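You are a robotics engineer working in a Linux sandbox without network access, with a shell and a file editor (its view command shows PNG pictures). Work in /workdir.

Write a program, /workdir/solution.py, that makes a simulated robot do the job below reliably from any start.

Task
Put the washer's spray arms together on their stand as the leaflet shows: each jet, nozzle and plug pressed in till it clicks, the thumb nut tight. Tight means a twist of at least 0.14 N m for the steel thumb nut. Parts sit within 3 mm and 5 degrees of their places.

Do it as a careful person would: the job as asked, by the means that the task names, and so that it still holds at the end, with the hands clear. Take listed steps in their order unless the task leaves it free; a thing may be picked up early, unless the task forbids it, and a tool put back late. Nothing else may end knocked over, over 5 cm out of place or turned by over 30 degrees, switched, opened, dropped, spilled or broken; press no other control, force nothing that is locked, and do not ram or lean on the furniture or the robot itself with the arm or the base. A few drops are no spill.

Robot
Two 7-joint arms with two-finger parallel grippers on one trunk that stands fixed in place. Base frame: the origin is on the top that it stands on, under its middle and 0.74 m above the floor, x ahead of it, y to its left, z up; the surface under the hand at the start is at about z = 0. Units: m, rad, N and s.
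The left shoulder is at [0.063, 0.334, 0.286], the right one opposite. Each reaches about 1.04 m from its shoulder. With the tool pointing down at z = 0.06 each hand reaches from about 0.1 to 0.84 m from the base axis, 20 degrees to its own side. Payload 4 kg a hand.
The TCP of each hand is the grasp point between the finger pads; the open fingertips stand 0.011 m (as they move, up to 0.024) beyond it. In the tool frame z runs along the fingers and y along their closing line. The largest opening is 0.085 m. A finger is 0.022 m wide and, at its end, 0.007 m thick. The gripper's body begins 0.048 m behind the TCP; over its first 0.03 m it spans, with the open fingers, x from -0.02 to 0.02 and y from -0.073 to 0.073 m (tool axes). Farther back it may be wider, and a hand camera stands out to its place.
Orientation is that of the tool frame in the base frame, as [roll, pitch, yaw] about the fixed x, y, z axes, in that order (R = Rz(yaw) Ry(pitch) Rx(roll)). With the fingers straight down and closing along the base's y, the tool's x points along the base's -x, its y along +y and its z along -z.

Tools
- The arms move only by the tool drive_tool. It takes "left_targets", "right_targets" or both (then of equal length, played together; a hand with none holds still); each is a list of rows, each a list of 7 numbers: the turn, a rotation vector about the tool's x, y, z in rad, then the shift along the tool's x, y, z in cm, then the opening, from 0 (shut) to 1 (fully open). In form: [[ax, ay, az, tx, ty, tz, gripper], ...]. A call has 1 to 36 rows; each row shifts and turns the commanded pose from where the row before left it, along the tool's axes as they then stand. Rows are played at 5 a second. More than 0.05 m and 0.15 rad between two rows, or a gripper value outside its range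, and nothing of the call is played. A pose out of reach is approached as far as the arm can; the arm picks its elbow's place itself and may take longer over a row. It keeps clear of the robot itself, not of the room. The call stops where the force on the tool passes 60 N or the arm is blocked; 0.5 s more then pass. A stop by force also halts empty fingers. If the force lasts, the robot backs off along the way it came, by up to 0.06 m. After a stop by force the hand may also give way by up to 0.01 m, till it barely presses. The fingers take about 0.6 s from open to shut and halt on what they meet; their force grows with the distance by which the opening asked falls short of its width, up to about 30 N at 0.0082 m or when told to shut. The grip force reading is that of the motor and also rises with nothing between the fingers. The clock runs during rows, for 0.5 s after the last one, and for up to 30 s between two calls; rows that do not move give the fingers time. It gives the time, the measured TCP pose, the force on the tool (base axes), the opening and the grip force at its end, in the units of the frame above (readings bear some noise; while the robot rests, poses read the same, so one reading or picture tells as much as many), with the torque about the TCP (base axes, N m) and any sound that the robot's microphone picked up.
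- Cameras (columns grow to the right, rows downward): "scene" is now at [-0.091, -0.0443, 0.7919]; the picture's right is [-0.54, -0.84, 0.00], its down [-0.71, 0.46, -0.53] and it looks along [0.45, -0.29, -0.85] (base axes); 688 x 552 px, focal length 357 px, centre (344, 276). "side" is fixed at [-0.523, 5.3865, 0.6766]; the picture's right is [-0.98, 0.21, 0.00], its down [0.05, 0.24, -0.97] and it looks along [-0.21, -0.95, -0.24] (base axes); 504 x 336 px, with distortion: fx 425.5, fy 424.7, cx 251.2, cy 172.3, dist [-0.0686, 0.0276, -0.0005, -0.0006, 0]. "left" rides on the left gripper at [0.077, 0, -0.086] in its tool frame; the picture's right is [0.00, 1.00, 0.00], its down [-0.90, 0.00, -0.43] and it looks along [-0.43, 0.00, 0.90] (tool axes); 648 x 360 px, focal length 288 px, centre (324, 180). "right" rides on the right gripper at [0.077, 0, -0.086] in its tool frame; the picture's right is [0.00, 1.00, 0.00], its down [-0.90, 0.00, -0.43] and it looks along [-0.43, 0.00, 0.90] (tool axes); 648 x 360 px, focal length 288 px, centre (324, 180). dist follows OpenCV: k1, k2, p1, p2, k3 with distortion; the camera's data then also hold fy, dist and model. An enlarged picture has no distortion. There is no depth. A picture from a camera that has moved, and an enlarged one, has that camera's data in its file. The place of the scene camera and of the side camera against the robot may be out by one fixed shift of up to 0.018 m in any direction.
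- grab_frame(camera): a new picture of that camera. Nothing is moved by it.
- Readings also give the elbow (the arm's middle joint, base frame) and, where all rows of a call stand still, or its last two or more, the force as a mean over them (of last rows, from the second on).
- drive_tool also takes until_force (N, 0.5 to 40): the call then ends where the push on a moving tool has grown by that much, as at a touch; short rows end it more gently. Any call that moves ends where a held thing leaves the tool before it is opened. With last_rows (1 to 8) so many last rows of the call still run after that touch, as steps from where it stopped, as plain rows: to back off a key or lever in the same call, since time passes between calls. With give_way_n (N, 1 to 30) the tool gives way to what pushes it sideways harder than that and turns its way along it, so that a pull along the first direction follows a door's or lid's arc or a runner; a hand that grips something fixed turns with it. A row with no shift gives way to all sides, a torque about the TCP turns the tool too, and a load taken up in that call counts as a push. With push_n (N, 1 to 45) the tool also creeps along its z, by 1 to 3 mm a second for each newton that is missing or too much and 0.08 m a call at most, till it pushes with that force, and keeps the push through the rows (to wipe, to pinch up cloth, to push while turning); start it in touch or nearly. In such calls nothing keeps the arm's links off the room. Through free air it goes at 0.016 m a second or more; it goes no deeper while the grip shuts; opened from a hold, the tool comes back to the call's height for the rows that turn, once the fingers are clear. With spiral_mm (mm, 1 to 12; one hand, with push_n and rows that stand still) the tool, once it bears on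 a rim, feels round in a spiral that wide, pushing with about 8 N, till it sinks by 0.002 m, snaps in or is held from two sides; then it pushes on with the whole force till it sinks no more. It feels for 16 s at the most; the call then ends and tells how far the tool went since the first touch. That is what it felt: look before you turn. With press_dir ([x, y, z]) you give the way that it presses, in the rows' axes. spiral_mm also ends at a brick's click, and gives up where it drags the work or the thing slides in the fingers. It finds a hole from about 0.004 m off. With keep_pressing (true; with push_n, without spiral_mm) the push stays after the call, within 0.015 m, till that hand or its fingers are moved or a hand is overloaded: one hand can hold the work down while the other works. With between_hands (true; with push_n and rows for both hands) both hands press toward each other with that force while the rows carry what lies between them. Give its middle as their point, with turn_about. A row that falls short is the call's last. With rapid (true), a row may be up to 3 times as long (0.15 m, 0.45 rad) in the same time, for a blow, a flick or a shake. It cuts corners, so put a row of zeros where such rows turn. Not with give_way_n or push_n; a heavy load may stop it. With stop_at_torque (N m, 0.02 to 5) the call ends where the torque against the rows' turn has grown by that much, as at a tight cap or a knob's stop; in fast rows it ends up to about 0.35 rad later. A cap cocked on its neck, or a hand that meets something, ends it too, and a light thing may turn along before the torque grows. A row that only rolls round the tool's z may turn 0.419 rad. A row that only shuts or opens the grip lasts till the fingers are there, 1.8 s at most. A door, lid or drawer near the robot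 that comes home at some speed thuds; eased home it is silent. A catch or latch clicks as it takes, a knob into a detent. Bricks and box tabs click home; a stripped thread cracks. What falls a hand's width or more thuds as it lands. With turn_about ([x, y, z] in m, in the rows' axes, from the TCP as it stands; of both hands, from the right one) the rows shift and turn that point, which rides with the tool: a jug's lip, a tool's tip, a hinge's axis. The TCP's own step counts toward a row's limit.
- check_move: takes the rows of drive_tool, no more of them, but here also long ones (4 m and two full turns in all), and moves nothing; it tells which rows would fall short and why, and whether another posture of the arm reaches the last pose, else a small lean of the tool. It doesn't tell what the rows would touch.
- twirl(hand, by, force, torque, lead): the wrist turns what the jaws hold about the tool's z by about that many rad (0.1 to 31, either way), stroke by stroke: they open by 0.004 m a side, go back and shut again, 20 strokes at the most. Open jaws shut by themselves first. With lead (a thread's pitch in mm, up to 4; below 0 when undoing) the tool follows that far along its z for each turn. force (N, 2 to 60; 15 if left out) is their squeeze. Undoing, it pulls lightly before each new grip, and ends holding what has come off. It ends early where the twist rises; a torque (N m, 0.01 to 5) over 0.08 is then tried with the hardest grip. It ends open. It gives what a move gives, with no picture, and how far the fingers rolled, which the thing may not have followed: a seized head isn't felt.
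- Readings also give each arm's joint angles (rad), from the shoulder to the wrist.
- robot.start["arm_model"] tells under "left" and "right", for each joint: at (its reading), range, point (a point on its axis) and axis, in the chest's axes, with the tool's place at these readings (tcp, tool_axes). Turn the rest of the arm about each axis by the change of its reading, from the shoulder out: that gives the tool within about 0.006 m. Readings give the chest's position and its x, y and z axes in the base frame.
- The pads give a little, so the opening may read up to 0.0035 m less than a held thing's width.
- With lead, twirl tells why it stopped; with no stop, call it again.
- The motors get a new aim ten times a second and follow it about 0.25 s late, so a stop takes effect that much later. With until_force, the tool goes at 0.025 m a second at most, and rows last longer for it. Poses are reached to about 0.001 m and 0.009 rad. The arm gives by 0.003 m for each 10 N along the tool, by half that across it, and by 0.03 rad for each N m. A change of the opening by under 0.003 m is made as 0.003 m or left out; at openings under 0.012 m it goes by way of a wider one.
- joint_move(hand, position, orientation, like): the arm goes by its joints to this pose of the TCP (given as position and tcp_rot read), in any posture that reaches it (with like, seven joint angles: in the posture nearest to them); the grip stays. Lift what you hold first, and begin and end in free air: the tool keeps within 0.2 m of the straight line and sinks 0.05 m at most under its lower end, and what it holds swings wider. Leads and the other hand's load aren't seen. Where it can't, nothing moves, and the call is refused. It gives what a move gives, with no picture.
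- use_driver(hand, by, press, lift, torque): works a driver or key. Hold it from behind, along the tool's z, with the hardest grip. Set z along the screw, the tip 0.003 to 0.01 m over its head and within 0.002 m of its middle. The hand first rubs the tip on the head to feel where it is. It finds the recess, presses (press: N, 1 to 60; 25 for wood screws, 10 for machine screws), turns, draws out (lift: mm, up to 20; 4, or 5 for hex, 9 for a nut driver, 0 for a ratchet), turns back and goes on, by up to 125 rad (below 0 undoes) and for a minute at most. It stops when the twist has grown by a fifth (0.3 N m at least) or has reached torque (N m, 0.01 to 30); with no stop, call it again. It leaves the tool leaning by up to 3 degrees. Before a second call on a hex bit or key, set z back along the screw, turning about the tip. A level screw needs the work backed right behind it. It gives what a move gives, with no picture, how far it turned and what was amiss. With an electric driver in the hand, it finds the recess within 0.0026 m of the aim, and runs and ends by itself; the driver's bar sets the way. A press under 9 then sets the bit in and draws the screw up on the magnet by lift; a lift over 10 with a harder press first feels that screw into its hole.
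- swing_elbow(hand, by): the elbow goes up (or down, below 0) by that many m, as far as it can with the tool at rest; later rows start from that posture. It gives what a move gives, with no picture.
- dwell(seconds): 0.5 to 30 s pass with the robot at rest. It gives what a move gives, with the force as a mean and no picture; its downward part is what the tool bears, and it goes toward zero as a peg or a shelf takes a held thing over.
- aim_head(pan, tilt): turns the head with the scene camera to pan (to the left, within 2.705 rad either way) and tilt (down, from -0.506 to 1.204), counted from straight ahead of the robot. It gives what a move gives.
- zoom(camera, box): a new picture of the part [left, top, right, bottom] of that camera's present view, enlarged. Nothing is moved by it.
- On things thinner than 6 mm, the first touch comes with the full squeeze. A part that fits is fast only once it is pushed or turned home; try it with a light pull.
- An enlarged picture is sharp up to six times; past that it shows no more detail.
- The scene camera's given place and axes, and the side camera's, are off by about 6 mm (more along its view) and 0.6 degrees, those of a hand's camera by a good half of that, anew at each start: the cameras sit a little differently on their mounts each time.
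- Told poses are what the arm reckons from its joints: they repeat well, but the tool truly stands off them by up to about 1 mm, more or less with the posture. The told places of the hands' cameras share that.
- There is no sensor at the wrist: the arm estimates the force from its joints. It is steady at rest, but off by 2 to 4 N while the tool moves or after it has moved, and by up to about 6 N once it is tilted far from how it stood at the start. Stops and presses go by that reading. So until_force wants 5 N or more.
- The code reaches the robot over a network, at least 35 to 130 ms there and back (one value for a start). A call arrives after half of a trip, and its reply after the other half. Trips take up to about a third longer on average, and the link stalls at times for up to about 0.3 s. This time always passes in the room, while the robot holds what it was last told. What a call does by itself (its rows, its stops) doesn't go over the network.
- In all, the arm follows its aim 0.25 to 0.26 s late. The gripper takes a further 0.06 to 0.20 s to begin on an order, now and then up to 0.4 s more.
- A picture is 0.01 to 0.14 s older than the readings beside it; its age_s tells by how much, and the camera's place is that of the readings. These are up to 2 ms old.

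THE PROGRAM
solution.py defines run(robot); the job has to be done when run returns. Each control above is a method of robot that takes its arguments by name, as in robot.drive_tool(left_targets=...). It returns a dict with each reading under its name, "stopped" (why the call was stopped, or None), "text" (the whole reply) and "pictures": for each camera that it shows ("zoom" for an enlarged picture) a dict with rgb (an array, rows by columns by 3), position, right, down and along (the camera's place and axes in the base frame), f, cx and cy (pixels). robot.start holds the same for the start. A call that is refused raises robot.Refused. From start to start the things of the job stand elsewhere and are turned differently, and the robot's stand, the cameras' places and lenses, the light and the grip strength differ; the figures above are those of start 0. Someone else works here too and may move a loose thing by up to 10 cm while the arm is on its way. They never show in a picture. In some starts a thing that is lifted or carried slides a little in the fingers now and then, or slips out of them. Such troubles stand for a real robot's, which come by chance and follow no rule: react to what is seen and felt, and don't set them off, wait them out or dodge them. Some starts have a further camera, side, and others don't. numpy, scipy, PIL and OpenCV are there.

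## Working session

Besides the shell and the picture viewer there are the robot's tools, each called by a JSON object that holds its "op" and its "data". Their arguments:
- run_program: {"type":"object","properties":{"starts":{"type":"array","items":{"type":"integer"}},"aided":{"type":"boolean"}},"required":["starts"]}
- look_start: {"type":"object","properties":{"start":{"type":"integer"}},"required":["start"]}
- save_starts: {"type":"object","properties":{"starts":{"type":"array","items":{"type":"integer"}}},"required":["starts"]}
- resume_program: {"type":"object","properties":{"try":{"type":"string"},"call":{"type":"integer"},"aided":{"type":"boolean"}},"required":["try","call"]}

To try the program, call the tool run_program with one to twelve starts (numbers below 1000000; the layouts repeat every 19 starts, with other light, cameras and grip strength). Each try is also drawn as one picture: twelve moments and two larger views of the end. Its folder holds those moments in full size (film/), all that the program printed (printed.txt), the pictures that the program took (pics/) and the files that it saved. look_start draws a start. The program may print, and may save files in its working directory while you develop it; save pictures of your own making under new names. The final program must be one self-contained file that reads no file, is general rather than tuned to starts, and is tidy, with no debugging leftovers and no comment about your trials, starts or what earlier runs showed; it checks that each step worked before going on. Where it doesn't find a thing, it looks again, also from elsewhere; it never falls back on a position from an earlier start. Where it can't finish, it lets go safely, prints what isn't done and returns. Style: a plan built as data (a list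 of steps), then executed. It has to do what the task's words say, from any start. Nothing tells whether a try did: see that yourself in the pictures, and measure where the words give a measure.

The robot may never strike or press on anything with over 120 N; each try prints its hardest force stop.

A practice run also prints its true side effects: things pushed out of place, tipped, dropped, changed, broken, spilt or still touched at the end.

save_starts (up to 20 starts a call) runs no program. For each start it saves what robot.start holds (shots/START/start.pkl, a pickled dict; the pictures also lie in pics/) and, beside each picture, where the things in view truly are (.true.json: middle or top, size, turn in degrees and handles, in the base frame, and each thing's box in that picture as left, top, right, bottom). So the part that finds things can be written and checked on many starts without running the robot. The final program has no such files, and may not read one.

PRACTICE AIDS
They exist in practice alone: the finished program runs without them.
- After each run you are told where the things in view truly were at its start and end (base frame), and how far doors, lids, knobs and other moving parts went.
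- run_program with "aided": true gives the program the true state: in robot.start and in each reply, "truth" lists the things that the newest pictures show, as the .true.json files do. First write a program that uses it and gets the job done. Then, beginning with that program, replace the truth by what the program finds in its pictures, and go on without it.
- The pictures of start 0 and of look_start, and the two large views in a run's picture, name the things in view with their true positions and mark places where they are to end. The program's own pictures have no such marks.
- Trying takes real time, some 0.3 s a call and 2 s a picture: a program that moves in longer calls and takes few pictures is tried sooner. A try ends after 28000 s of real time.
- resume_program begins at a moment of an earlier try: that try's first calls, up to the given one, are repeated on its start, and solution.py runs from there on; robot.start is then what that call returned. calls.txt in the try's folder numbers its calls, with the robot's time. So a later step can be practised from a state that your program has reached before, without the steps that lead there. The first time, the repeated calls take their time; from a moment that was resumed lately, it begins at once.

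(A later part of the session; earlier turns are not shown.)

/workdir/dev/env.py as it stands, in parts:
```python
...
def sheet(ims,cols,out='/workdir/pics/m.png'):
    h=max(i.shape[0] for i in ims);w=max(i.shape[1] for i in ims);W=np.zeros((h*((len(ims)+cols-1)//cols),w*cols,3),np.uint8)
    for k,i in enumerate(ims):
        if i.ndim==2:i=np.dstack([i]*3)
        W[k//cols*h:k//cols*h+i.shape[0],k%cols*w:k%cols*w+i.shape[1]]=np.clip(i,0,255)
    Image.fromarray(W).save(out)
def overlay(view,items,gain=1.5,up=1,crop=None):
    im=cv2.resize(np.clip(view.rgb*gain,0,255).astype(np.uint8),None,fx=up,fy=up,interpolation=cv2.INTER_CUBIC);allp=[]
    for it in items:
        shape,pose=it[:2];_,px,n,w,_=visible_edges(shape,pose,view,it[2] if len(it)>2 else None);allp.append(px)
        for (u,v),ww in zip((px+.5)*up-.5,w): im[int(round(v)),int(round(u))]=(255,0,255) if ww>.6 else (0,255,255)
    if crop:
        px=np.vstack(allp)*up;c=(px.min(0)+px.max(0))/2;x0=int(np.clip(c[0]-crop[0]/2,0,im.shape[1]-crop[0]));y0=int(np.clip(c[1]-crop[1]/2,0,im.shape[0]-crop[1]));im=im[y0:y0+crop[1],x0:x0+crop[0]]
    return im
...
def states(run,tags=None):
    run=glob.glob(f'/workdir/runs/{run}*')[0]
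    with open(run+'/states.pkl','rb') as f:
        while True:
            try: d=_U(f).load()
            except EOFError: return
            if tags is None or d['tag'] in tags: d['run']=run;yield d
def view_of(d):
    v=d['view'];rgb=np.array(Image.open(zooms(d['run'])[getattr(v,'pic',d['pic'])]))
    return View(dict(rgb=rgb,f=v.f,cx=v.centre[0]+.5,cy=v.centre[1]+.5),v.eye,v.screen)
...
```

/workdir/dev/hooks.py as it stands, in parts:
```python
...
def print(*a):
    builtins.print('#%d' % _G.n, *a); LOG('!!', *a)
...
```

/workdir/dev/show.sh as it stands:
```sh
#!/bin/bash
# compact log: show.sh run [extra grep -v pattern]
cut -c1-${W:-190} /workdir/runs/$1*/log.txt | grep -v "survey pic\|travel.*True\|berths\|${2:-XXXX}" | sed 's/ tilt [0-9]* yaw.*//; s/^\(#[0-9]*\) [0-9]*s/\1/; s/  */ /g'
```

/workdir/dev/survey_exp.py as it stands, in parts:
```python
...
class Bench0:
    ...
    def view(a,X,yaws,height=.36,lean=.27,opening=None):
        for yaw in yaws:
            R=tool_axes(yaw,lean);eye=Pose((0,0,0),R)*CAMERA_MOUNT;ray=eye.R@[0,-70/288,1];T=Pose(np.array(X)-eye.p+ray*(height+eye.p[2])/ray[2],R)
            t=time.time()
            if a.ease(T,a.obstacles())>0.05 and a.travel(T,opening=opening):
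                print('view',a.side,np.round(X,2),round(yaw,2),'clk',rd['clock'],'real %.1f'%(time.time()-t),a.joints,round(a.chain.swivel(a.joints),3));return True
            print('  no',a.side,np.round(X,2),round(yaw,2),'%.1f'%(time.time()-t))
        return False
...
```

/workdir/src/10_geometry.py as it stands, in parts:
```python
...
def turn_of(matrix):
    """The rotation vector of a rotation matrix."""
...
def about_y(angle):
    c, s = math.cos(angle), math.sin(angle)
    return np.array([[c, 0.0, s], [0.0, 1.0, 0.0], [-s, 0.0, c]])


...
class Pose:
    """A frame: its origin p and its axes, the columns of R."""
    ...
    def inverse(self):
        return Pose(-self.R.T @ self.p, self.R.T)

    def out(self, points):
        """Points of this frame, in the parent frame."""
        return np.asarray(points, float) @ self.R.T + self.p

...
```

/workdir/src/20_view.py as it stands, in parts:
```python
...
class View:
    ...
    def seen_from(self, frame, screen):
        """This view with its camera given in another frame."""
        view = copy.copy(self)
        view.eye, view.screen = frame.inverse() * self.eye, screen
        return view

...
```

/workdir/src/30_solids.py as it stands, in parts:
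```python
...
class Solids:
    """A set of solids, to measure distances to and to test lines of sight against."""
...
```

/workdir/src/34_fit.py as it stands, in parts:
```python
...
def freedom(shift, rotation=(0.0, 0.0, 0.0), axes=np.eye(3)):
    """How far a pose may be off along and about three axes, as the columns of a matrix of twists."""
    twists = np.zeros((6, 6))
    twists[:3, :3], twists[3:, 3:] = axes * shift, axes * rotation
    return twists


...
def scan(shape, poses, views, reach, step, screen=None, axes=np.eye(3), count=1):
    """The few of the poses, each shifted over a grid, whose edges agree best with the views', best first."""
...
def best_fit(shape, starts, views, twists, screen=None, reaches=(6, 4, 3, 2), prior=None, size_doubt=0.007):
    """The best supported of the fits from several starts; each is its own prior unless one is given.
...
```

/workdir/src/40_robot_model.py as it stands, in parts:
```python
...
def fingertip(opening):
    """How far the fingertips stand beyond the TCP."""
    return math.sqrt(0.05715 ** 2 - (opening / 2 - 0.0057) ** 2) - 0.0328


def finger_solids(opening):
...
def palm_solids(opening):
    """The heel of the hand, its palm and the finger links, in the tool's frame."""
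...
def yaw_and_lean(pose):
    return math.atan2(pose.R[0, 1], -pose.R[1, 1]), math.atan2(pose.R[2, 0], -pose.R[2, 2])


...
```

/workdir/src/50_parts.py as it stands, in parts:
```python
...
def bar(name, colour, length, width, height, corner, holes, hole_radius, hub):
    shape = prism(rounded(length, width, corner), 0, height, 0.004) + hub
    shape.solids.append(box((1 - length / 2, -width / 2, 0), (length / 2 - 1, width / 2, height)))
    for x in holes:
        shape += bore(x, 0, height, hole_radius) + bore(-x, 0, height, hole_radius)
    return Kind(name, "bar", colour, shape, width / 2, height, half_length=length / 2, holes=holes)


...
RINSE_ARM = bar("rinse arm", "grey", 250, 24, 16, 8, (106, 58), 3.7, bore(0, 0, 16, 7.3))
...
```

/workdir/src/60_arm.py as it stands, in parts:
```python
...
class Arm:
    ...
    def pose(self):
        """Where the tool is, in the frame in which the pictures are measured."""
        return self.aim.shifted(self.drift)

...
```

View /workdir/runs/034_start0/film.png

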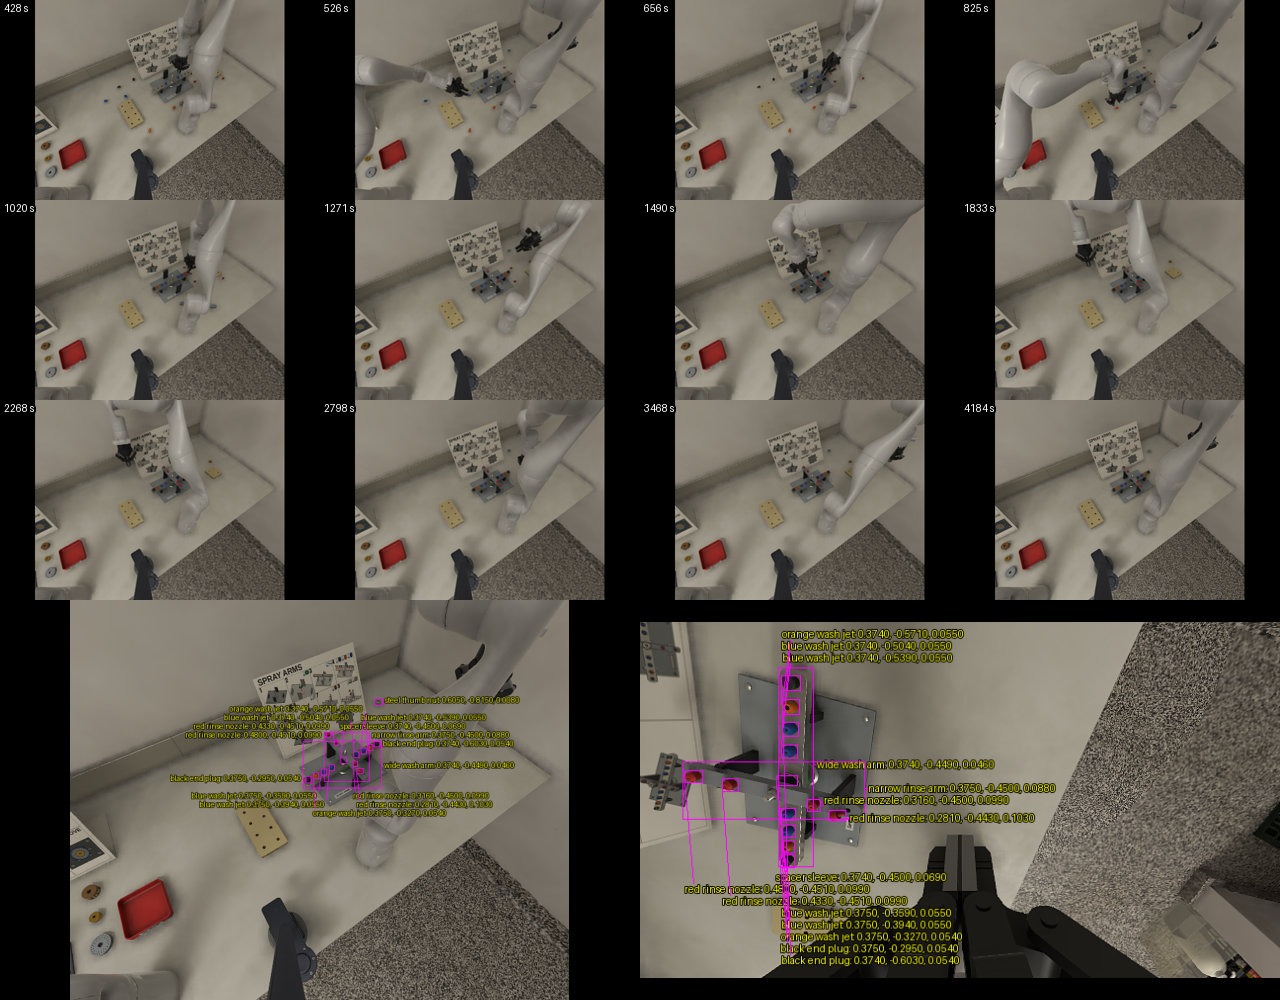

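```bash
cd /workdir && W=220 dev/show.sh 034 "REFUSED" | awk -F'[# ]' '($2>820 && $2<925) || ($2>250 && $2<290)'; ls runs/034_start0/pics | sed -n 50,62p; cat dev/env.py
```

```text
#251 bear left 1.3:0 1.4:0 1.4:2 1.5:4 1.4:6
#255 bear left 1.0:1 1.0:2 1.0:5
#260 bear left 0.3:0 0.3:2 0.4:4 0.3:7
#264 bear left 0.7:0 0.8:2 0.8:5
#268 bear left 0.6:1 0.6:2 0.6:5
#268 lowered height None
#269 !! the blue jet does not go in
#275 feel short 1.1 F [-1.4 -1.4 2. ] w 17.2
#277 laid down [ 10. 200. 8.4]
#284 feel short 0.5 F [-0.7 -1.4 -0.3] w 27.5
#286 gripped blue jet (0.9,) cost 0.04 w 16.7
#826 hold pic 50 sup 0.42 seen 0.85 size 0.1 moved [0.3 0.4 0.3] [-0. -0.3 0. ] true [-0.5 0.8 0.3]
#826 seat pic 50 sup 0.84 seen 0.09 size 0.2 shift [-0.7 0.2 -0.5] yaw -0.12
#837 bear right 1.2:1 1.8:1 2.3:2 3.2:3 4.6:5 4.9:7 6.3:9 6.8:12
#837 lowered height 3.7
#844 seat pic 51 sup 0.73 seen 0.16 size 0.4 shift [-0.5 -0.3 -0.4] yaw -0.31
#844 seated pic 51 sup 0.91 seen 0.85 size -0.6 height 5.6 tilt 3.4 true [-2.2 -0.2 5.5]
#857 >> drive_tool {} ['heard: snap']
#857 bear right 1.2:0 2.3:0 3.4:0 4.4:0 4.5:0 5.0:2(1.1,-0.1) 6.0:3(1.2,-0.0) 6.2:7(3.1,-0.1) 6.4:9(4.1,-0.4) 7.4:11(1.9,-0.7) 11.1:7(2.7,0.1) 12.7:8(4.0,-0.4)
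#857 felt -3.5
#858 STEP red nozzle [-106. -0. 96.] real 1148 cpu 121
#865 feel short 0.9 F [-0.5 -0.9 0.4] w 34.8
#867 gripped red nozzle None cost 1.38 w 22.9
#871 feel short 1.1 F [-0.8 -0.5 0.6] w 22.9
#873 laid down [ 90. -200. 6.9]
#883 feel short 0.7 F [-0.1 -2. 1.4] w 26.0
#885 gripped red nozzle (0.9,) cost 0.00 w 13.6
#889 hold pic 54 sup 0.69 seen 0.91 size 0.1 moved [0.5 0. 0.4] [ 0.2 -0.8 -0.1] true [-2.8 -0.1 -0.2]
#889 seat pic 54 sup 0.74 seen 0.11 size 0.4 shift [-0.1 -0.1 -0.6] yaw -0.27
#899 bear right 0.5:1 0.9:3 2.8:2 3.2:5 5.4:3 5.8:6 6.0:12(-0.9,0.5)
#899 lowered height 4.5
#905 seat pic 55 sup 0.76 seen 0.04 size 0.5 shift [ 0.5 -0.9 -0.6] yaw 0.07
#905 seated pic 55 sup 0.17 seen 0.88 size 0.2 height 4.6 tilt 1.4 true [11.8 6.7 4.5]
#905 !! the red nozzle does not show in its place
#908 seat pic 56 sup 0.69 seen 0.12 size 0.5 shift [ 0.1 -0.6 -0.6] yaw 0.16
#908 seated pic 56 sup 0.14 seen 0.85 size -1.0 height 1.2 tilt 1.0 true [11.8 6.7 4.5]
#908 !! the red nozzle does not show in its place
#911 seat pic 57 sup 0.71 seen 0.06 size 0.8 shift [-0.1 -0.7 -0.6] yaw -0.29
#911 seated pic 57 sup 0.18 seen 0.97 size 0.2 height 1.6 tilt 2.5 true [11.8 6.7 4.5]
#917 !! the red nozzle does not show in its place
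1041_zoom.png
1042_zoom.json
1042_zoom.png
1044_zoom.json
1044_zoom.png
1045_zoom.json
1045_zoom.png
1049_zoom.json
1049_zoom.png
1050_zoom.json
1050_zoom.png
1052_zoom.json
1052_zoom.png
import glob,pickle,json,time,sys
from PIL import Image
for _f in sorted(glob.glob('/workdir/src/*.py')): exec(compile(open(_f).read(),_f,'exec'))
np.set_printoptions(precision=3,suppress=True,linewidth=170)
def start(s): return pickle.load(open(f'/workdir/shots/{s}/start.pkl','rb'))
def sheet(ims,cols,out='/workdir/pics/m.png'):
    h=max(i.shape[0] for i in ims);w=max(i.shape[1] for i in ims);W=np.zeros((h*((len(ims)+cols-1)//cols),w*cols,3),np.uint8)
    for k,i in enumerate(ims):
        if i.ndim==2:i=np.dstack([i]*3)
        W[k//cols*h:k//cols*h+i.shape[0],k%cols*w:k%cols*w+i.shape[1]]=np.clip(i,0,255)
    Image.fromarray(W).save(out)
def overlay(view,items,gain=1.5,up=1,crop=None):
    im=cv2.resize(np.clip(view.rgb*gain,0,255).astype(np.uint8),None,fx=up,fy=up,interpolation=cv2.INTER_CUBIC);allp=[]
    for it in items:
        shape,pose=it[:2];_,px,n,w,_=visible_edges(shape,pose,view,it[2] if len(it)>2 else None);allp.append(px)
        for (u,v),ww in zip((px+.5)*up-.5,w): im[int(round(v)),int(round(u))]=(255,0,255) if ww>.6 else (0,255,255)
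    if crop:
        px=np.vstack(allp)*up;c=(px.min(0)+px.max(0))/2;x0=int(np.clip(c[0]-crop[0]/2,0,im.shape[1]-crop[0]));y0=int(np.clip(c[1]-crop[1]/2,0,im.shape[0]-crop[1]));im=im[y0:y0+crop[1],x0:x0+crop[0]]
    return im
def residuals(shape,pose,view,screen=None,reach=3):
    pts,px,n,w,_=visible_edges(shape,pose,view,screen)
    if len(pts)<1: return pts,px,n,w,np.zeros(0),np.zeros(0)
    pl,st=edge_candidates(view,px,n,reach);m=st*np.exp(-.5*(pl/(.6*reach))**2);b=m.argmax(1);e=np.arange(len(b))
    return pts,px,n,w,pl[e,b],m[e,b]
def bundle(build,x0,sig,iters=(6,4,3,3,2,2),verbose=True,fsc=.5):
    """build(x)->[(shape,pose,view,screen)]; x: dict; sig: dict of prior sigmas. Point identity via nearest 3D match."""
    from scipy.spatial import cKDTree
    names=list(sig);x=dict(x0)
    for reach in iters:
        base=build(x);R=[residuals(*b,reach=reach) for b in base];J=[]
        for k in names:
            h=sig[k]*0.01;x2=dict(x);x2[k]+=h;col=[]
            for b,r in zip(build(x2),R):
                if len(r[0])==0: continue
                p2=b[1].out(b[0].edges(b[1].into(b[2].eye.p))[0]);d,i=cKDTree(p2).query(r[0]);dv=((b[2].pixels(p2[i])-r[1])*r[2]).sum(1)/0.01
                dv[d>0.0003]=0;col.append(dv)
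            J.append(np.concatenate(col))
        J=np.array(J).T;res=np.concatenate([r[4] for r in R]);w0=np.concatenate([r[3]*r[5] for r in R]);st=np.array([(x[k]-x0[k])/sig[k] for k in names]);d=np.zeros(len(names))
        for _ in range(5):
            w=w0/(1+((res-J@d)/max(fsc,reach*.25))**2)/.5**2*.3;H=J.T@(J*w[:,None])+np.eye(len(names));d=np.linalg.solve(H,J.T@(w*res)-st)
        for k,dd in zip(names,d): x[k]+=dd*sig[k]
    sd=np.sqrt(np.diag(np.linalg.inv(H)))
    if verbose: print(' '.join('%s=%.2f(%.2f)'%(k,x[k],s*sig[k]) for k,s in zip(names,sd) if k[0]!='_'),'| rms %.2f sup %.2f'%(np.sqrt(np.average((res-J@d)**2,weights=w)),w0.sum()/np.concatenate([r[3] for r in R]).sum()))
    return x
def P6(x,k): return Pose(np.array([x[k+c] for c in 'xyz'])/1000,turn(np.radians([x[k+c] for c in 'abc'])))
def add6(x,sig,k,sp,sr):
    for c in 'xyz': x[k+c]=0.;sig[k+c]=sp
    for c in 'abc': x[k+c]=0.;sig[k+c]=sr
class _U(pickle.Unpickler):
    def persistent_load(s,k): return None if k[0]=='none' else globals()[k[1]] if k[0]=='cls' else next(x for x in KINDS if x.name==k[1])
def states(run,tags=None):
    run=glob.glob(f'/workdir/runs/{run}*')[0]
    with open(run+'/states.pkl','rb') as f:
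        while True:
            try: d=_U(f).load()
            except EOFError: return
            if tags is None or d['tag'] in tags: d['run']=run;yield d
def view_of(d):
    v=d['view'];rgb=np.array(Image.open(zooms(d['run'])[getattr(v,'pic',d['pic'])]))
    return View(dict(rgb=rgb,f=v.f,cx=v.centre[0]+.5,cy=v.centre[1]+.5),v.eye,v.screen)
def zooms(run): return sorted(glob.glob(glob.glob(run if run[0]=='/' else f'/workdir/runs/{run}*')[0]+'/pics/*_zoom.png'),key=lambda f:int(f.split('/')[-1].split('_')[0]))
```

```bash
cd /workdir && cat > /tmp/a.py <<'P'
exec(open('dev/env.py').read())
ims=[]
for d in states('034',('hold','seat','seated')):
    if d['n'] in (826,889):
        v=view_of(d)
        if d['tag']=='hold':
            arm=d['arm']; ims.append(overlay(v,[(arm.held.kind.shape,arm.pose*d['result'].pose)]))
            print(d['n'],pose_of if 0 else np.degrees(yaw_and_lean(arm.pose)),v.rgb.shape)
        else:
            b=d['bench'];bar=[t for t in b.fitted if t.kind is RINSE_ARM][0]
            sh=d['result'].pose*d['seat'].pose.inverse()
            ims.append(overlay(v,[(bar.kind.shape,sh*bar.pose)]))
    if d['n'] in (905,908) and d['tag']=='seated': ims.append(view_of(d).rgb*1.5)
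sheet(ims,2)
P
python3 /tmp/a.py
```

```text
826 [-120.     -38.401] (360, 648, 3)
889 [ 30.    -38.377] (360, 648, 3)
```

View /workdir/pics/m.png

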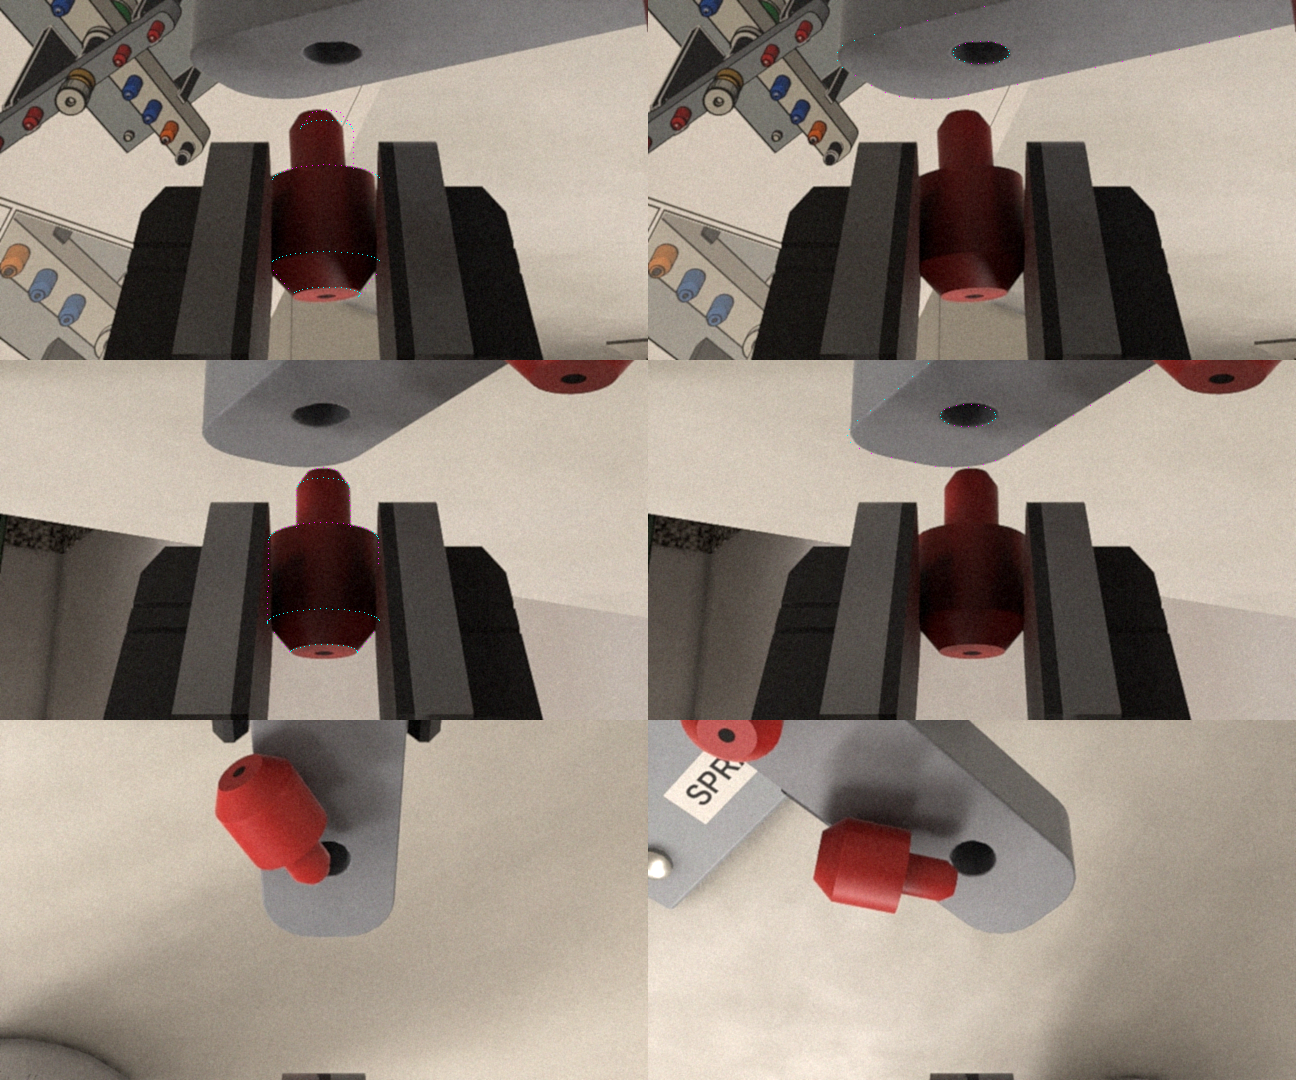

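```bash
cd /workdir && W=220 dev/show.sh 034 "REFUSED" | awk -F'[# ]' '($2>225 && $2<252) || ($2>286 && $2<320)'; W=200; grep "survey pic" runs/034*/log.txt | awk -F'[# ]' '$2>905 && $2<925' | cut -c1-150; cat src/54_detect.py
```

```text
#226 STEP blue jet [ 0. 90. 52.] real 25 cpu 9
#233 feel short 0.8 F [-0.2 -0.3 -0.8] w 28.4
#235 gripped blue jet (0.9,) cost 0.48 w 16.7
#240 hold pic 6 sup 0.46 seen 1.00 size 0.7 moved [-0.2 0.1 0.2] [-0.5 -5.9 0.3] true [-0. -0.7 -1.6]
#240 seat pic 6 sup 0.70 seen 0.29 size -0.6 shift [-0.5 0.1 1.2] yaw -0.34
#243 hold pic 7 sup 0.44 seen 1.00 size 0.6 moved [-0.1 -0. 0.2] [-0.2 0.2 0.1] true [ 0.9 -0.2 -1.6]
#243 seat pic 7 sup 0.66 seen 0.21 size -0.4 shift [-0.7 -0.2 0.9] yaw -0.08
#251 bear left 1.3:0 1.4:0 1.4:2 1.5:4 1.4:6
#290 hold pic 9 sup 0.68 seen 0.95 size -0.2 moved [ 0.1 -0.1 -0. ] [ 0.2 -0.3 -0.1] true [-0.4 0.5 -1.4]
#290 seat pic 9 sup 0.82 seen 0.14 size -0.8 shift [-0.6 0.7 0.8] yaw 0.06
#303 bear left 1.6:0 2.1:0 2.3:1 2.7:2 3.3:3 3.9:4 5.3:5 6.1:8 6.5:10 7.1:12
#303 lowered height 4.4
#310 seat pic 10 sup 0.88 seen 0.26 size -0.6 shift [-0.6 0.7 0.3] yaw -0.24
#310 seated pic 10 sup 0.91 seen 0.87 size -1.1 height 4.6 tilt 1.3 true [-0.2 0.7 4.5]
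#914 1486s   survey pic 59 0.8s loose 2 boards 2 
#914 1486s   survey pic 59 0.7s loose 2 boards 2 
#917 1490s   survey pic 61 1.2s loose 2 boards 2 
#917 1490s   survey pic 61 0.6s loose 2 boards 2 
#920 1497s   survey pic 63 1.9s loose 2 boards 2 
#920 1497s   survey pic 63 2.2s loose 2 boards 2 
#923 1506s   survey pic 65 1.8s loose 2 boards 2 
#923 1506s   survey pic 65 1.2s loose 2 boards 2 
# ---------------------------------------------------------------- finding things in pictures

HUES = {"red": (-60, -12), "orange": (-16, 17), "yellow": (5, 50), "green": (75, 145), "blue": (160, 215)}
NEW_MERIT, KNOWN_MERIT = 0.47, 0.33


def plate_places(view):
    """The likeliest places of the stand's grey-blue plate in a picture of the head's camera, with their scores."""
    chart = Chart((0.1, -0.9), (0.8, 0.9), 0.004)
    pixels = view.pixels(chart.points(PLATE_TOP))
    colours, inside = view.sample(view.log, pixels), view.holds(pixels)
    if not inside.any():
        return []
    bright, warm, _ = shades(colours - np.median(colours[inside], 0))
    plate = np.clip((-warm - 0.06) / 0.1, 0, 1) * (bright < 0.05) * (bright > -1.0) * (warm > -0.6) * inside
    beyond = (np.abs(np.stack(np.indices((91, 91)), -1) - 45) * chart.cell - PLATE_HALF).max(-1)
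    within, around = beyond < 0, (beyond > 0.004) & (beyond < 0.03)
    kernel = within / within.sum() - around / around.sum()
    scores = cv2.filter2D(plate.astype(np.float32), -1, kernel.astype(np.float32), borderType=cv2.BORDER_CONSTANT)
    return [(score, chart.place(cell[::-1], 0.0)) for score, cell in peaks(scores, 30, 0.2)[:2]]


def find_bench(view):
    """The bench round the stand and the leaflet that a view of the head's camera shows, or None."""
    for _, place in plate_places(view):
        starts = scan(STAND, [flat_pose(*place[:2], a) for a in (-0.06, 0, 0.06)], [view], (0.03, 0.03, 0), 0.003, count=3)
        stand = best_fit(STAND, starts, [view], freedom((0.01, 0.01, 0.006), (0.008, 0.008, 0.02)), reaches=(4, 3, 2))
        poses = [stand.pose * flat_pose(0.19, 0, a) for a in np.linspace(-0.2, 0.2, 9)]
        starts = scan(LEAFLET, poses, [view], (0.08, 0.12, 0), 0.005, count=5)
        leaflet = best_fit(LEAFLET, starts, [view], freedom((0.01, 0.01, 0.002), (0.005, 0.01, 0.04)), reaches=(4, 3, 2))
        if min(stand.support, leaflet.support) > 0.45 and min(stand.seen, leaflet.seen) > 0.4:
            behind = stand.pose.inverse() * leaflet.pose
            return Bench(flat_pose(*stand.pose.p[:2], stand.pose.yaw), flat_pose(*behind.p[:2], behind.yaw))
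    return None


def camera_mount(pictures):
    """Where a hand's camera truly sits, from pictures of the finger pads, each with its opening."""
    sights = [(pad_shape(opening), View(picture, CAMERA_MOUNT)) for picture, opening in pictures]
    starts = scan(sights[0][0], [Pose()], [sights[0][1]], (0.012, 0.012, 0.012), 0.0015, count=3)
    fits = [fit(sights, Pose(), freedom([0.005] * 3, [0.007] * 3), None, start, (12, 8, 4, 3, 2)) for start in starts]
    best = max(fits, key=lambda result: result.support)
    return best.pose.inverse() * CAMERA_MOUNT, best.support


def peaks(image, radius, least):
    """The local maxima of an image over `least`, highest first, as (value, (column, row))."""
    is_top = (image >= ndimage.maximum_filter(image, 2 * round(radius) + 1)) & (image > least)
    labels, count = ndimage.label(is_top)
    found = [(float(image[round(v), round(u)]), np.array([u, v]))
             for v, u in ndimage.center_of_mass(is_top, labels, range(1, count + 1))]
    return sorted(found, key=lambda entry: -entry[0])


class Survey:
    """One view of the bench, read for the parts that lie in it."""

    def __init__(self, view, bench):
        self.view, self.bench, self.masks = view, bench, {}
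        self.fixed = moved(STAND.solids[1:], bench.stand) + solids_of(bench.fitted)
        self.known = self.fixed + bench.furniture() + view.screen.members
        ground = view.on_plane(np.stack(np.indices((view.height, view.width))[::-1], -1), 0.0)
        self.is_clear = bench.holds(ground) & ~ndimage.binary_dilation(view.cover(self.known), iterations=2)
        self.scale = 1 / view.pixel_size(ground[view.height // 2, view.width // 2])
        table = self.is_clear & ~view.cover(bench.shelves())
        self.table_share = table.mean()
        white = np.median(view.log[table if self.table_share > 0.05 else np.ones_like(table)], 0)
        self.bright, warm, green = shades(view.log - white)
        self.hue, self.strength = np.degrees(np.arctan2(1.15 * green, warm)), np.hypot(1.15 * green, warm)

    def darkness(self, size):
        """By how much each pixel is darker than what lies round it within `size`."""
        across = 2 * round(size * self.scale / 2) + 1
        return cv2.morphologyEx(self.bright, cv2.MORPH_BLACKHAT, np.ones((across, across), np.uint8))

    def hue_between(self, low, high):
        return (self.hue - low) % 360 < high - low

    def mask(self, colour):
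        if colour not in self.masks:
            self.masks[colour] = self.pixels_of(colour)
        return self.masks[colour]

    def pixels_of(self, colour):
        if colour == "black":
            return (self.strength < 0.45) & ((self.darkness(0.06) > 0.55) | (self.bright < -1.2))
        if colour == "wood":
            return (self.strength > 0.2) & (self.strength < 0.8) & self.hue_between(5, 55) & (self.bright > -0.95)
        return (self.strength > 0.45) & self.hue_between(*HUES[colour])

    def blobs(self, colour, size):
        """The pixels round which a colour gathers."""
        share = cv2.GaussianBlur((self.mask(colour) & self.is_clear).astype(np.float32), (0, 0), size * self.scale)
        return [pixel for _, pixel in peaks(share, 1.6 * size * self.scale, 0.3)[:10]]

    def holes(self):
        """The pixels of small dark spots."""
        dark = cv2.GaussianBlur(self.darkness(0.02) * (self.strength < 0.9), (0, 0), 0.002 * self.scale)
        return [pixel for _, pixel in peaks(dark * self.is_clear, 0.008 * self.scale, 0.25)[:60]]

    def colour_match(self, thing):
        """How well a thing's outline is filled by its colour, and no more than that, from 0 to 1."""
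        if thing.kind.colour in ("steel", "grey"):
            body = self.view.cover(thing.solids()) & self.is_clear
            return float(np.mean(self.strength[body] < 0.33)) if body.any() else 0.0
        body, mask = self.view.cover(thing.solids()), self.mask(thing.kind.colour)
        outside = ndimage.distance_transform_edt(~body) / self.scale
        inside, around = body & self.is_clear, (outside > 0.002) & (outside < 0.006) & self.is_clear
        if not inside.any() or not around.any():
            return 0.0
        return min(1.0, mask[inside].mean() / (0.85 if thing.kind.form == "peg" else 0.7)) * (1 - mask[around].mean())

    def judge(self, kind, starts):
        """The thing of this kind that fits best from one of these poses, with its merit."""
        result = best_fit(kind.shape, starts, [self.view], lying_freedom(kind), Solids(self.known), (4, 3, 2))
        thing = Thing(kind, result.pose)
        thing.merit = result.support * self.colour_match(thing) * min(1.0, result.seen / (0.55 if kind.form == "bar" else 0.8))
        return thing

    def small_part(self, kind, pixel, height):
        """The best reading of a blob as a washer or peg: upright, on its head or on its side."""
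        tried = []
        for level, point in self.bench.levels_along(self.view, pixel, height):
            postures = [[UP] if kind.form == "washer" else [-UP]]
            if kind.form == "peg" or kind is SLEEVE:
                postures.append([heading(a) for a in np.arange(24 if kind.form == "peg" else 12) * math.pi / 12])
            for axes in postures:
                poses = [resting(kind, point, axis, level) for axis in axes]
                reach = 0.6 * kind.radius
                tried.append(self.judge(kind, scan(kind.shape, poses, [self.view], (reach, reach, 0), 0.0012, count=2)))
        return max(tried, key=lambda thing: thing.merit)

    def bar(self, kind, holes):
        """The bar whose row of holes lies best on the dark spots, or None."""
        spots = np.array([self.view.on_plane(pixel, kind.height) for pixel in holes]).reshape(-1, 3)
        places, found = np.array(kind.holes + [0.0]), []
        for a, b in itertools.combinations(spots, 2):
            gap = np.linalg.norm(b - a)
            for first in places[np.abs(places[None] - places[:, None] - gap).min(1) < 0.003] if gap > 0.025 else ():
                row = a + (places - first)[:, None] * (b - a) / gap
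                misses = np.linalg.norm(row[:, None] - spots, axis=2).min(1)
                if np.sum(misses < 0.004) >= 3:
                    pose = flat_pose(*row[-1, :2], math.atan2(b[1] - a[1], b[0] - a[0]))
                    found.append((np.maximum(1 - misses / 0.008, 0).sum(), pose))
        starts = []
        for _, pose in sorted(found, key=lambda entry: -entry[0]):
            if len(starts) < 4 and all(np.linalg.norm(pose.p - start.p) > 0.01 for start in starts):
                starts.append(pose)
        return max((self.judge(kind, [start]) for start in starts), key=lambda thing: thing.merit, default=None)

    def sightings(self, kind, holes):
        if kind.form == "bar":
            return [thing for thing in [self.bar(kind, holes)] if thing]
        if kind is NUT:
            bars = [thing for thing in self.bench.loose if thing.kind.form == "bar"]
            drilled = self.view.cover(self.bench.boards + solids_of(bars))
            return [self.small_part(kind, pixel, kind.height) for pixel in holes
                    if not drilled[round(pixel[1]), round(pixel[0])]]
        size = (0.55 if kind.form == "peg" else 0.75) * kind.radius
        return [self.small_part(kind, pixel, kind.height / 2) for pixel in self.blobs(kind.colour, size)]

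    def is_in_view(self, thing):
        others = Solids(self.known + solids_of(known for known in self.bench.loose if known is not thing))
        share = visible_edges(thing.kind.shape, thing.pose, self.view, others)[-1]
        return share > (0.6 if thing.kind.form == "bar" else 0.85)

    def take_in(self, kinds, focus=None):
        """Note the boards and the parts of these kinds, in place of the focus and of all that should be in view."""
        bench, holes = self.bench, self.holes()
        if self.table_share > 0.3:
            bench.note_boards(self.view, self.mask("wood"), self.is_clear)
        for kind in kinds:
            expected = [thing for thing in bench.of_kind(kind) if thing is focus or self.is_in_view(thing)]
            bench.loose = [thing for thing in bench.loose if thing not in expected]
            found = [thing for thing in self.sightings(kind, holes) if thing.merit > NEW_MERIT]
            again = [self.judge(kind, [thing.pose.raised(bench.level_under(thing) - thing.foot)]) for thing in expected]
            for thing in found + [thing for thing in again if thing.merit > KNOWN_MERIT]:
                if bench.holds(thing.middle) and not thing.sinks_into(self.fixed):
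                    bench.note(thing)


def lying_freedom(kind):
    """How far the pose of a part that rests on the bench may be off a first guess."""
    return freedom((0.004, 0.004, 0.0006), (0.004, 0.004, {"washer": 0.03, "bar": 0.03, "peg": 0.2}[kind.form]))
```

```bash
cd /workdir && cat src/34_fit.py src/20_view.py dev/ed.py src/00_head.py
```

```text
# ---------------------------------------------------------------- fitting shapes to pictures

Fit = namedtuple("Fit", "pose support seen state")


def freedom(shift, rotation=(0.0, 0.0, 0.0), axes=np.eye(3)):
    """How far a pose may be off along and about three axes, as the columns of a matrix of twists."""
    twists = np.zeros((6, 6))
    twists[:3, :3], twists[3:, 3:] = axes * shift, axes * rotation
    return twists


def twisted(pose, twist):
    return Pose(pose.p + twist[:3], turn(twist[3:]) @ pose.R)


def visible_edges(shape, pose, view, screen):
    """The edge points in a view: their places, pixels, normals in the picture and weights; and the share in view."""
    points, tangents, weights = shape.edges(pose.into(view.eye.p))
    points = pose.out(points)
    pixels = view.pixels(points)
    runs = view.pixels(points + 0.0005 * tangents @ pose.R.T) - pixels
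    keep = view.holds(pixels, 3.0) & (view.eye.into(points)[:, 2] > 0.02)
    for solids in (view.screen, screen):
        if solids is not None and keep.any():
            keep[keep] = ~solids.hide(view.eye.p, points[keep] + 0.001 * unit(view.eye.p - points[keep]))
    lengths = np.linalg.norm(runs, axis=1) * np.maximum(view.eye.into(points)[:, 2], 0.02) / view.f / 0.0005
    weights = weights * np.minimum(lengths, 1.0)
    normals = unit(runs[keep])[:, ::-1] * (1.0, -1.0)
    return points[keep], pixels[keep], normals, weights[keep], weights[keep].sum() / (weights.sum() + 1e-9)


def edge_candidates(view, pixels, normals, reach):
    """Offsets along each normal at which the colour changes sharply, and how much each counts (0 to 1)."""
    offsets = np.arange(-reach - 2.0, reach + 3.0)
    middles = pixels[:, None] + offsets[:, None] * normals[:, None]
    along = normals[:, None, ::-1] * (1.0, -1.0)
    profiles = sum(view.sample(view.smooth, middles + k * along) for k in (-1.5, 0.0, 1.5)) / 3
    slopes = np.linalg.norm(profiles[:, 2:] - profiles[:, :-2], axis=2) / 2
    before, here, after = slopes[:, :-2], slopes[:, 1:-1], slopes[:, 2:]
    is_peak = (here >= before) & (here > after)
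    places = offsets[2:-2] + 0.5 * (before - after) / np.minimum(before - 2 * here + after, -1e-6) * is_peak
    strengths = here ** 4 / (here ** 4 + view.faint ** 4) * is_peak
    return places, strengths * np.sqrt(here / (ndimage.maximum_filter1d(here, 9, axis=1) + 1e-6))


def fit(sights, pose, twists, screen=None, start=None, reaches=(8, 4, 3, 2)):
    """The pose near `pose` in which the shapes lie best on their views' edges; `sights` pairs shapes and views.
    Also tells the share of the edges that were found, the share that was in view and how much of each twist it took."""
    now = start or pose
    state = np.linalg.lstsq(twists, np.concatenate([now.p - pose.p, turn_of(now.R @ pose.R.T)]), rcond=None)[0]
    for reach in reaches:
        rows, seen = [], 0.0
        for shape, view in sights:
            points, pixels, normals, weights, share = visible_edges(shape, now, view, screen)
            seen = max(seen, share)
            if len(points) < 4:
                continue
            motions = twists[:3].T[:, None] + np.cross(twists[3:].T[:, None], points - now.p)
            slopes = np.einsum("kni,ni->nk", view.pixels(points + 0.01 * motions) - pixels, normals) / 0.01
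            noise = math.hypot(0.4, 0.00006 / view.pixel_size(points.mean(0)))
            rows.append((slopes, *edge_candidates(view, pixels, normals, reach), weights,
                         np.full(len(points), noise), np.full(len(points), 1 / (1 + weights.sum() / 60))))
        if not rows:
            return Fit(now, 0.0, 0.0, state)
        slopes, places, strengths, weights, noise, thinning = (np.concatenate(column) for column in zip(*rows))
        step, every = np.zeros(len(state)), np.arange(len(slopes))
        for width in np.geomspace(0.6 * reach, 0.3 * reach, 4):
            misses = places - (slopes @ step)[:, None]
            merits = strengths * np.exp(-0.5 * (misses / np.maximum(width, 1.5 * noise)[:, None]) ** 2)
            best = merits.argmax(1)
            trust = merits[every, best] * weights * thinning / noise ** 2
            knowledge = slopes.T @ (slopes * trust[:, None]) + np.eye(len(state))
            step = np.linalg.solve(knowledge, slopes.T @ (trust * places[every, best]) - state)
        state += step
        now = twisted(pose, twists @ state)
    support = float(merits[every, best] @ weights / weights.sum())
    return Fit(now, support, seen, state)


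def lattice(reach, step, axes=np.eye(3)):
    """Shifts on a grid that reaches so far along each of three axes."""
    ticks_along = [step * np.arange(-math.floor(r / step + 0.5), math.floor(r / step + 0.5) + 1) for r in reach]
    return np.stack(np.meshgrid(*ticks_along), -1).reshape(-1, 3) @ axes.T


def scan(shape, poses, views, reach, step, screen=None, axes=np.eye(3), count=1):
    """The few of the poses, each shifted over a grid, whose edges agree best with the views', best first."""
    shifts, found = lattice(reach, step, axes), []
    for pose in poses:
        scores, total = np.zeros(len(shifts)), 1e-9
        for view in views:
            points, _, normals, weights, _ = visible_edges(shape, pose, view, screen)
            if len(points) < 4:
                continue
            stride = math.ceil(len(points) / 200)
            points, normals, weights = points[::stride], normals[::stride], stride * weights[::stride]
            field, scale = view.edge_field(step / view.pixel_size(points.mean(0)))
            pixels = (view.pixels(points + shifts[:, None]) + 0.5) * scale - 0.5
            doubled = np.column_stack([normals[:, 0] ** 2 - normals[:, 1] ** 2, 2 * normals[:, 0] * normals[:, 1]])
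            scores += np.einsum("kni,ni->k", view.sample(field, pixels, cv2.BORDER_CONSTANT), doubled * weights[:, None])
            total += weights.sum()
        for _ in range(count):
            best = scores.argmax()
            found.append((scores[best] / total, pose.shifted(shifts[best])))
            scores[np.linalg.norm(shifts - shifts[best], axis=1) < 2.5 * step] = -1e9
    return [pose for _, pose in sorted(found, key=lambda entry: -entry[0])[:count]]


def best_fit(shape, starts, views, twists, screen=None, reaches=(6, 4, 3, 2), prior=None, size_doubt=0.007):
    """The best supported of the fits from several starts; each is its own prior unless one is given.
    How large a shape looks tells little of its distance, so a shift along the line of sight is fitted and left out."""
    sights, fits = [(shape, view) for view in views], []
    for start in starts:
        blur = np.concatenate([size_doubt * (start.p - views[0].eye.p), np.zeros(3)])
        result = fit(sights, prior or start, np.column_stack([twists, blur]), screen, start, reaches)
        fits.append(result._replace(pose=result.pose.shifted(-blur[:3] * result.state[-1])))
    return max(fits, key=lambda result: result.support * math.sqrt(min(result.seen, 0.5))
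               * math.exp(-0.02 * result.state @ result.state if prior else 0.0))
# ---------------------------------------------------------------- pictures

CAMERA_MOUNT = Pose((0.077, 0.0, -0.086), np.column_stack(
    [(0.0, 1.0, 0.0), unit((-0.903, 0.0, -0.43)), unit((-0.43, 0.0, 0.903))]))


def told_pose(picture):
    """A picture's camera frame as the robot tells it: x right, y down, z along the view."""
    u, _, vt = np.linalg.svd(np.column_stack([picture["right"], picture["down"], picture["along"]]))
    return Pose(picture["position"], u @ vt)


class View:
    """A picture, the camera that took it, and the solids that screen a part of the room from it."""

    def __init__(self, picture, eye, screen=None):
        self.rgb = np.asarray(picture["rgb"])[..., :3].astype(np.float32)
        self.height, self.width = self.rgb.shape[:2]
        self.f = float(picture["f"])
        self.centre = np.array([picture["cx"], picture["cy"]], float) - 0.5
        self.eye, self.screen = eye, screen
        self.smooth = cv2.GaussianBlur(self.rgb, (0, 0), 0.8)
        self.log = np.log(self.smooth + 6.0)
        grain = np.median(np.linalg.norm(self.smooth[::3, 2:] - self.smooth[::3, :-2], axis=2)) / 2
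        self.faint = max(2.0, 2.2 * float(grain))
        self.fields = {}

    def pixels(self, points):
        local = self.eye.into(points)
        return self.centre + self.f * local[..., :2] / np.maximum(local[..., 2:], 1e-3)

    def rays(self, pixels):
        flat = (np.asarray(pixels, float) - self.centre) / self.f
        return np.concatenate([flat, np.ones_like(flat[..., :1])], -1) @ self.eye.R.T

    def on_plane(self, pixels, z):
        rays = self.rays(pixels)
        return self.eye.p + rays * (z - self.eye.p[2]) / np.minimum(rays[..., 2:], -1e-3)

    def holds(self, pixels, border=1.0):
        u, v = pixels[..., 0], pixels[..., 1]
        return (u >= border) & (u <= self.width - 1 - border) & (v >= border) & (v <= self.height - 1 - border)

    def pixel_size(self, point):
        """The length in the room that one pixel spans at that point."""
        return float(self.eye.into(point)[2]) / self.f

    def sample(self, image, pixels, border=cv2.BORDER_REPLICATE):
        """The values of an image of this view at pixels given as rows by columns by 2."""
        pixels = np.clip(pixels, -1e4, 1e4).astype(np.float32)
        return cv2.remap(image, pixels[..., 0], pixels[..., 1], cv2.INTER_LINEAR, borderMode=border)

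    def cover(self, solids):
        """The mask of the pixels in which any of the solids shows."""
        mask = np.zeros((self.height, self.width), np.uint8)
        frame = np.float32([(-1, -1), (self.width, -1), (self.width, self.height), (-1, self.height)])
        for solid in solids:
            points = corners(solid)
            depths = self.eye.into(points)[:, 2] - 0.01
            ahead, behind = points[depths > 0], points[depths <= 0]
            if len(ahead):
                shares = depths[depths > 0, None] / (depths[depths > 0, None] - depths[depths <= 0])
                cuts = ahead[:, None] + shares[..., None] * (behind - ahead[:, None])
                outline = cv2.convexHull(self.pixels(np.vstack([ahead, cuts.reshape(-1, 3)])).astype(np.float32))
                area, outline = cv2.intersectConvexConvex(outline, frame)
                if area > 0:
                    cv2.fillConvexPoly(mask, np.round(outline).astype(np.int32), 1)
        return mask > 0

    def seen_from(self, frame, screen):
        """This view with its camera given in another frame."""
        view = copy.copy(self)
        view.eye, view.screen = frame.inverse() * self.eye, screen
        return view

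    def edge_field(self, blur):
        """The edges' directions, as cosine and sine of the doubled angle, smeared over about `blur` pixels;
        and the scale of that image."""
        level = max(0, round(math.log2(max(blur, 1.0) / 2.0)))
        if level not in self.fields:
            scale = 0.5 ** level
            small = cv2.resize(self.smooth, None, fx=scale, fy=scale, interpolation=cv2.INTER_AREA)
            gx, gy = (cv2.Sobel(small, cv2.CV_32F, dx, 1 - dx) / 8 for dx in (1, 0))
            xx, xy, yy = (gx * gx).sum(2), (gx * gy).sum(2), (gy * gy).sum(2)
            field = np.dstack([xx - yy, 2 * xy]) / (xx + yy + (2 * self.faint) ** 2)[..., None]
            self.fields[level] = cv2.GaussianBlur(field, (0, 0), 0.9), scale
        return self.fields[level]


class Chart:
    """A level grid of square cells; rows run along x, columns along y."""

    def __init__(self, low, high, cell):
        self.low, self.cell = np.array(low[:2], float), cell
        self.shape = tuple(np.maximum(np.ceil((np.array(high[:2]) - self.low) / cell), 1).astype(int))

    def points(self, z):
        return self.place(np.stack(np.indices(self.shape), -1), z)

    def cells(self, points):
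        return np.clip(np.round((points[..., :2] - self.low) / self.cell).astype(int), 0, np.array(self.shape) - 1)

    def place(self, cells, z):
        xy = self.low + self.cell * np.asarray(cells, float)
        return np.concatenate([xy, np.full_like(xy[..., :1], z)], -1)


def shades(log_rgb):
    """Brightness, red against blue, and green against both, of colours given as logarithms."""
    red, green, blue = np.moveaxis(log_rgb, -1, 0)
    return (red + green + blue) / 3, red - blue, green - (red + blue) / 2
def sub(p,a,b):
    s=open(p).read();assert a in s,(p,a);open(p,'w').write(s.replace(a,b))
def between(p,a,b,new):
    s=open(p).read();i=s.index(a);j=s.index(b,i) if b else len(s);open(p,'w').write(s[:i]+new+s[j:])
"""Put the washer's spray arms together on their stand, as the leaflet shows."""
import copy
import functools
import heapq
import itertools
import math
import re
from collections import namedtuple

import cv2
import numpy as np
from scipy import ndimage
from scipy.spatial.transform import Rotation
```

```bash
cd /workdir && cat > /tmp/a.py <<'P'
exec(open('dev/env.py').read())
def mh(arm, view):
    held = arm.held
    own = view.seen_from(arm.pose, Solids(finger_solids(arm.width) + palm_solids(arm.width)))
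    pads = Pose((0.0, 0.0, fingertip(arm.width) - 0.008))
    pitches = np.linspace(-0.4, 0.4, 9)
    poses = [pads * Pose(R=about_y(pitch)) * pads.inverse() * held.pose for pitch in pitches]
    starts = [held.pose] + scan(held.kind.shape, poses, [own], (0.006, 0.0, 0.006), 0.0008, count=3)
    twists = freedom((0.0012, 0.0004, 0.0012), (0.05, 0.1, 0.05))
    return best_fit(held.kind.shape, starts, [own], twists, prior=held.pose, size_doubt=0.04,reaches=(12,8,5,3,2))
ims=[]
for d in states('034',('hold',)):
    arm=d['arm']
    if arm.held.kind.form!='peg': continue
    v=view_of(d); r=mh(arm,v); o=d['result']
    tip=lambda p:(arm.pose*p).out((0,0,-arm.held.kind.stem))
    print(d['n'],arm.held.kind.name,'%.2f -> %.2f'%(o.support,r.support),np.degrees(turn_of(r.pose.R@o.pose.R.T)),arm.pose.R.T@(tip(r.pose)-tip(o.pose))*1000)
    if d['n'] in (240,243,826,889): ims.append(overlay(v,[(arm.held.kind.shape,arm.pose*r.pose)],2,2,(400,520)))
sheet(ims,4)
P
python3 /tmp/a.py
```

```text
240 blue jet 0.46 -> 0.75 [-3.927  5.512  2.813] [ 1.291  1.556 -0.489]
243 blue jet 0.44 -> 0.73 [-3.56   5.344  2.654] [ 1.254  1.47  -0.481]
290 blue jet 0.68 -> 0.72 [ 0.025  0.002 -0.021] [ 0.004 -0.007 -0.004]
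356 blue jet 0.63 -> 0.63 [-0.018 -0.001  0.014] [0.    0.005 0.   ]
421 orange jet 0.65 -> 0.65 [-0.093 -0.019  0.074] [-0.004  0.012 -0.001]
486 orange jet 0.66 -> 0.66 [-0.026 -0.002  0.022] [-0.001  0.001 -0.002]
531 black end plug 0.62 -> 0.63 [ 0.172 -0.033 -0.134] [-0.002 -0.024  0.004]
576 black end plug 0.58 -> 0.57 [-0.644 -0.117  0.638] [-0.032  0.07   0.013]
683 red nozzle 0.67 -> 0.69 [ 0.594 -0.089 -0.469] [-0.007 -0.08   0.009]
729 red nozzle 0.75 -> 0.77 [ 0.221 -0.004 -0.175] [-0.001 -0.04  -0.001]
826 red nozzle 0.42 -> 0.76 [ 2.767  0.351 -2.181] [ 0.063 -1.487 -0.11 ]
889 red nozzle 0.69 -> 0.69 [ 0.027  0.008 -0.022] [ 0.002 -0.005 -0.002]
```

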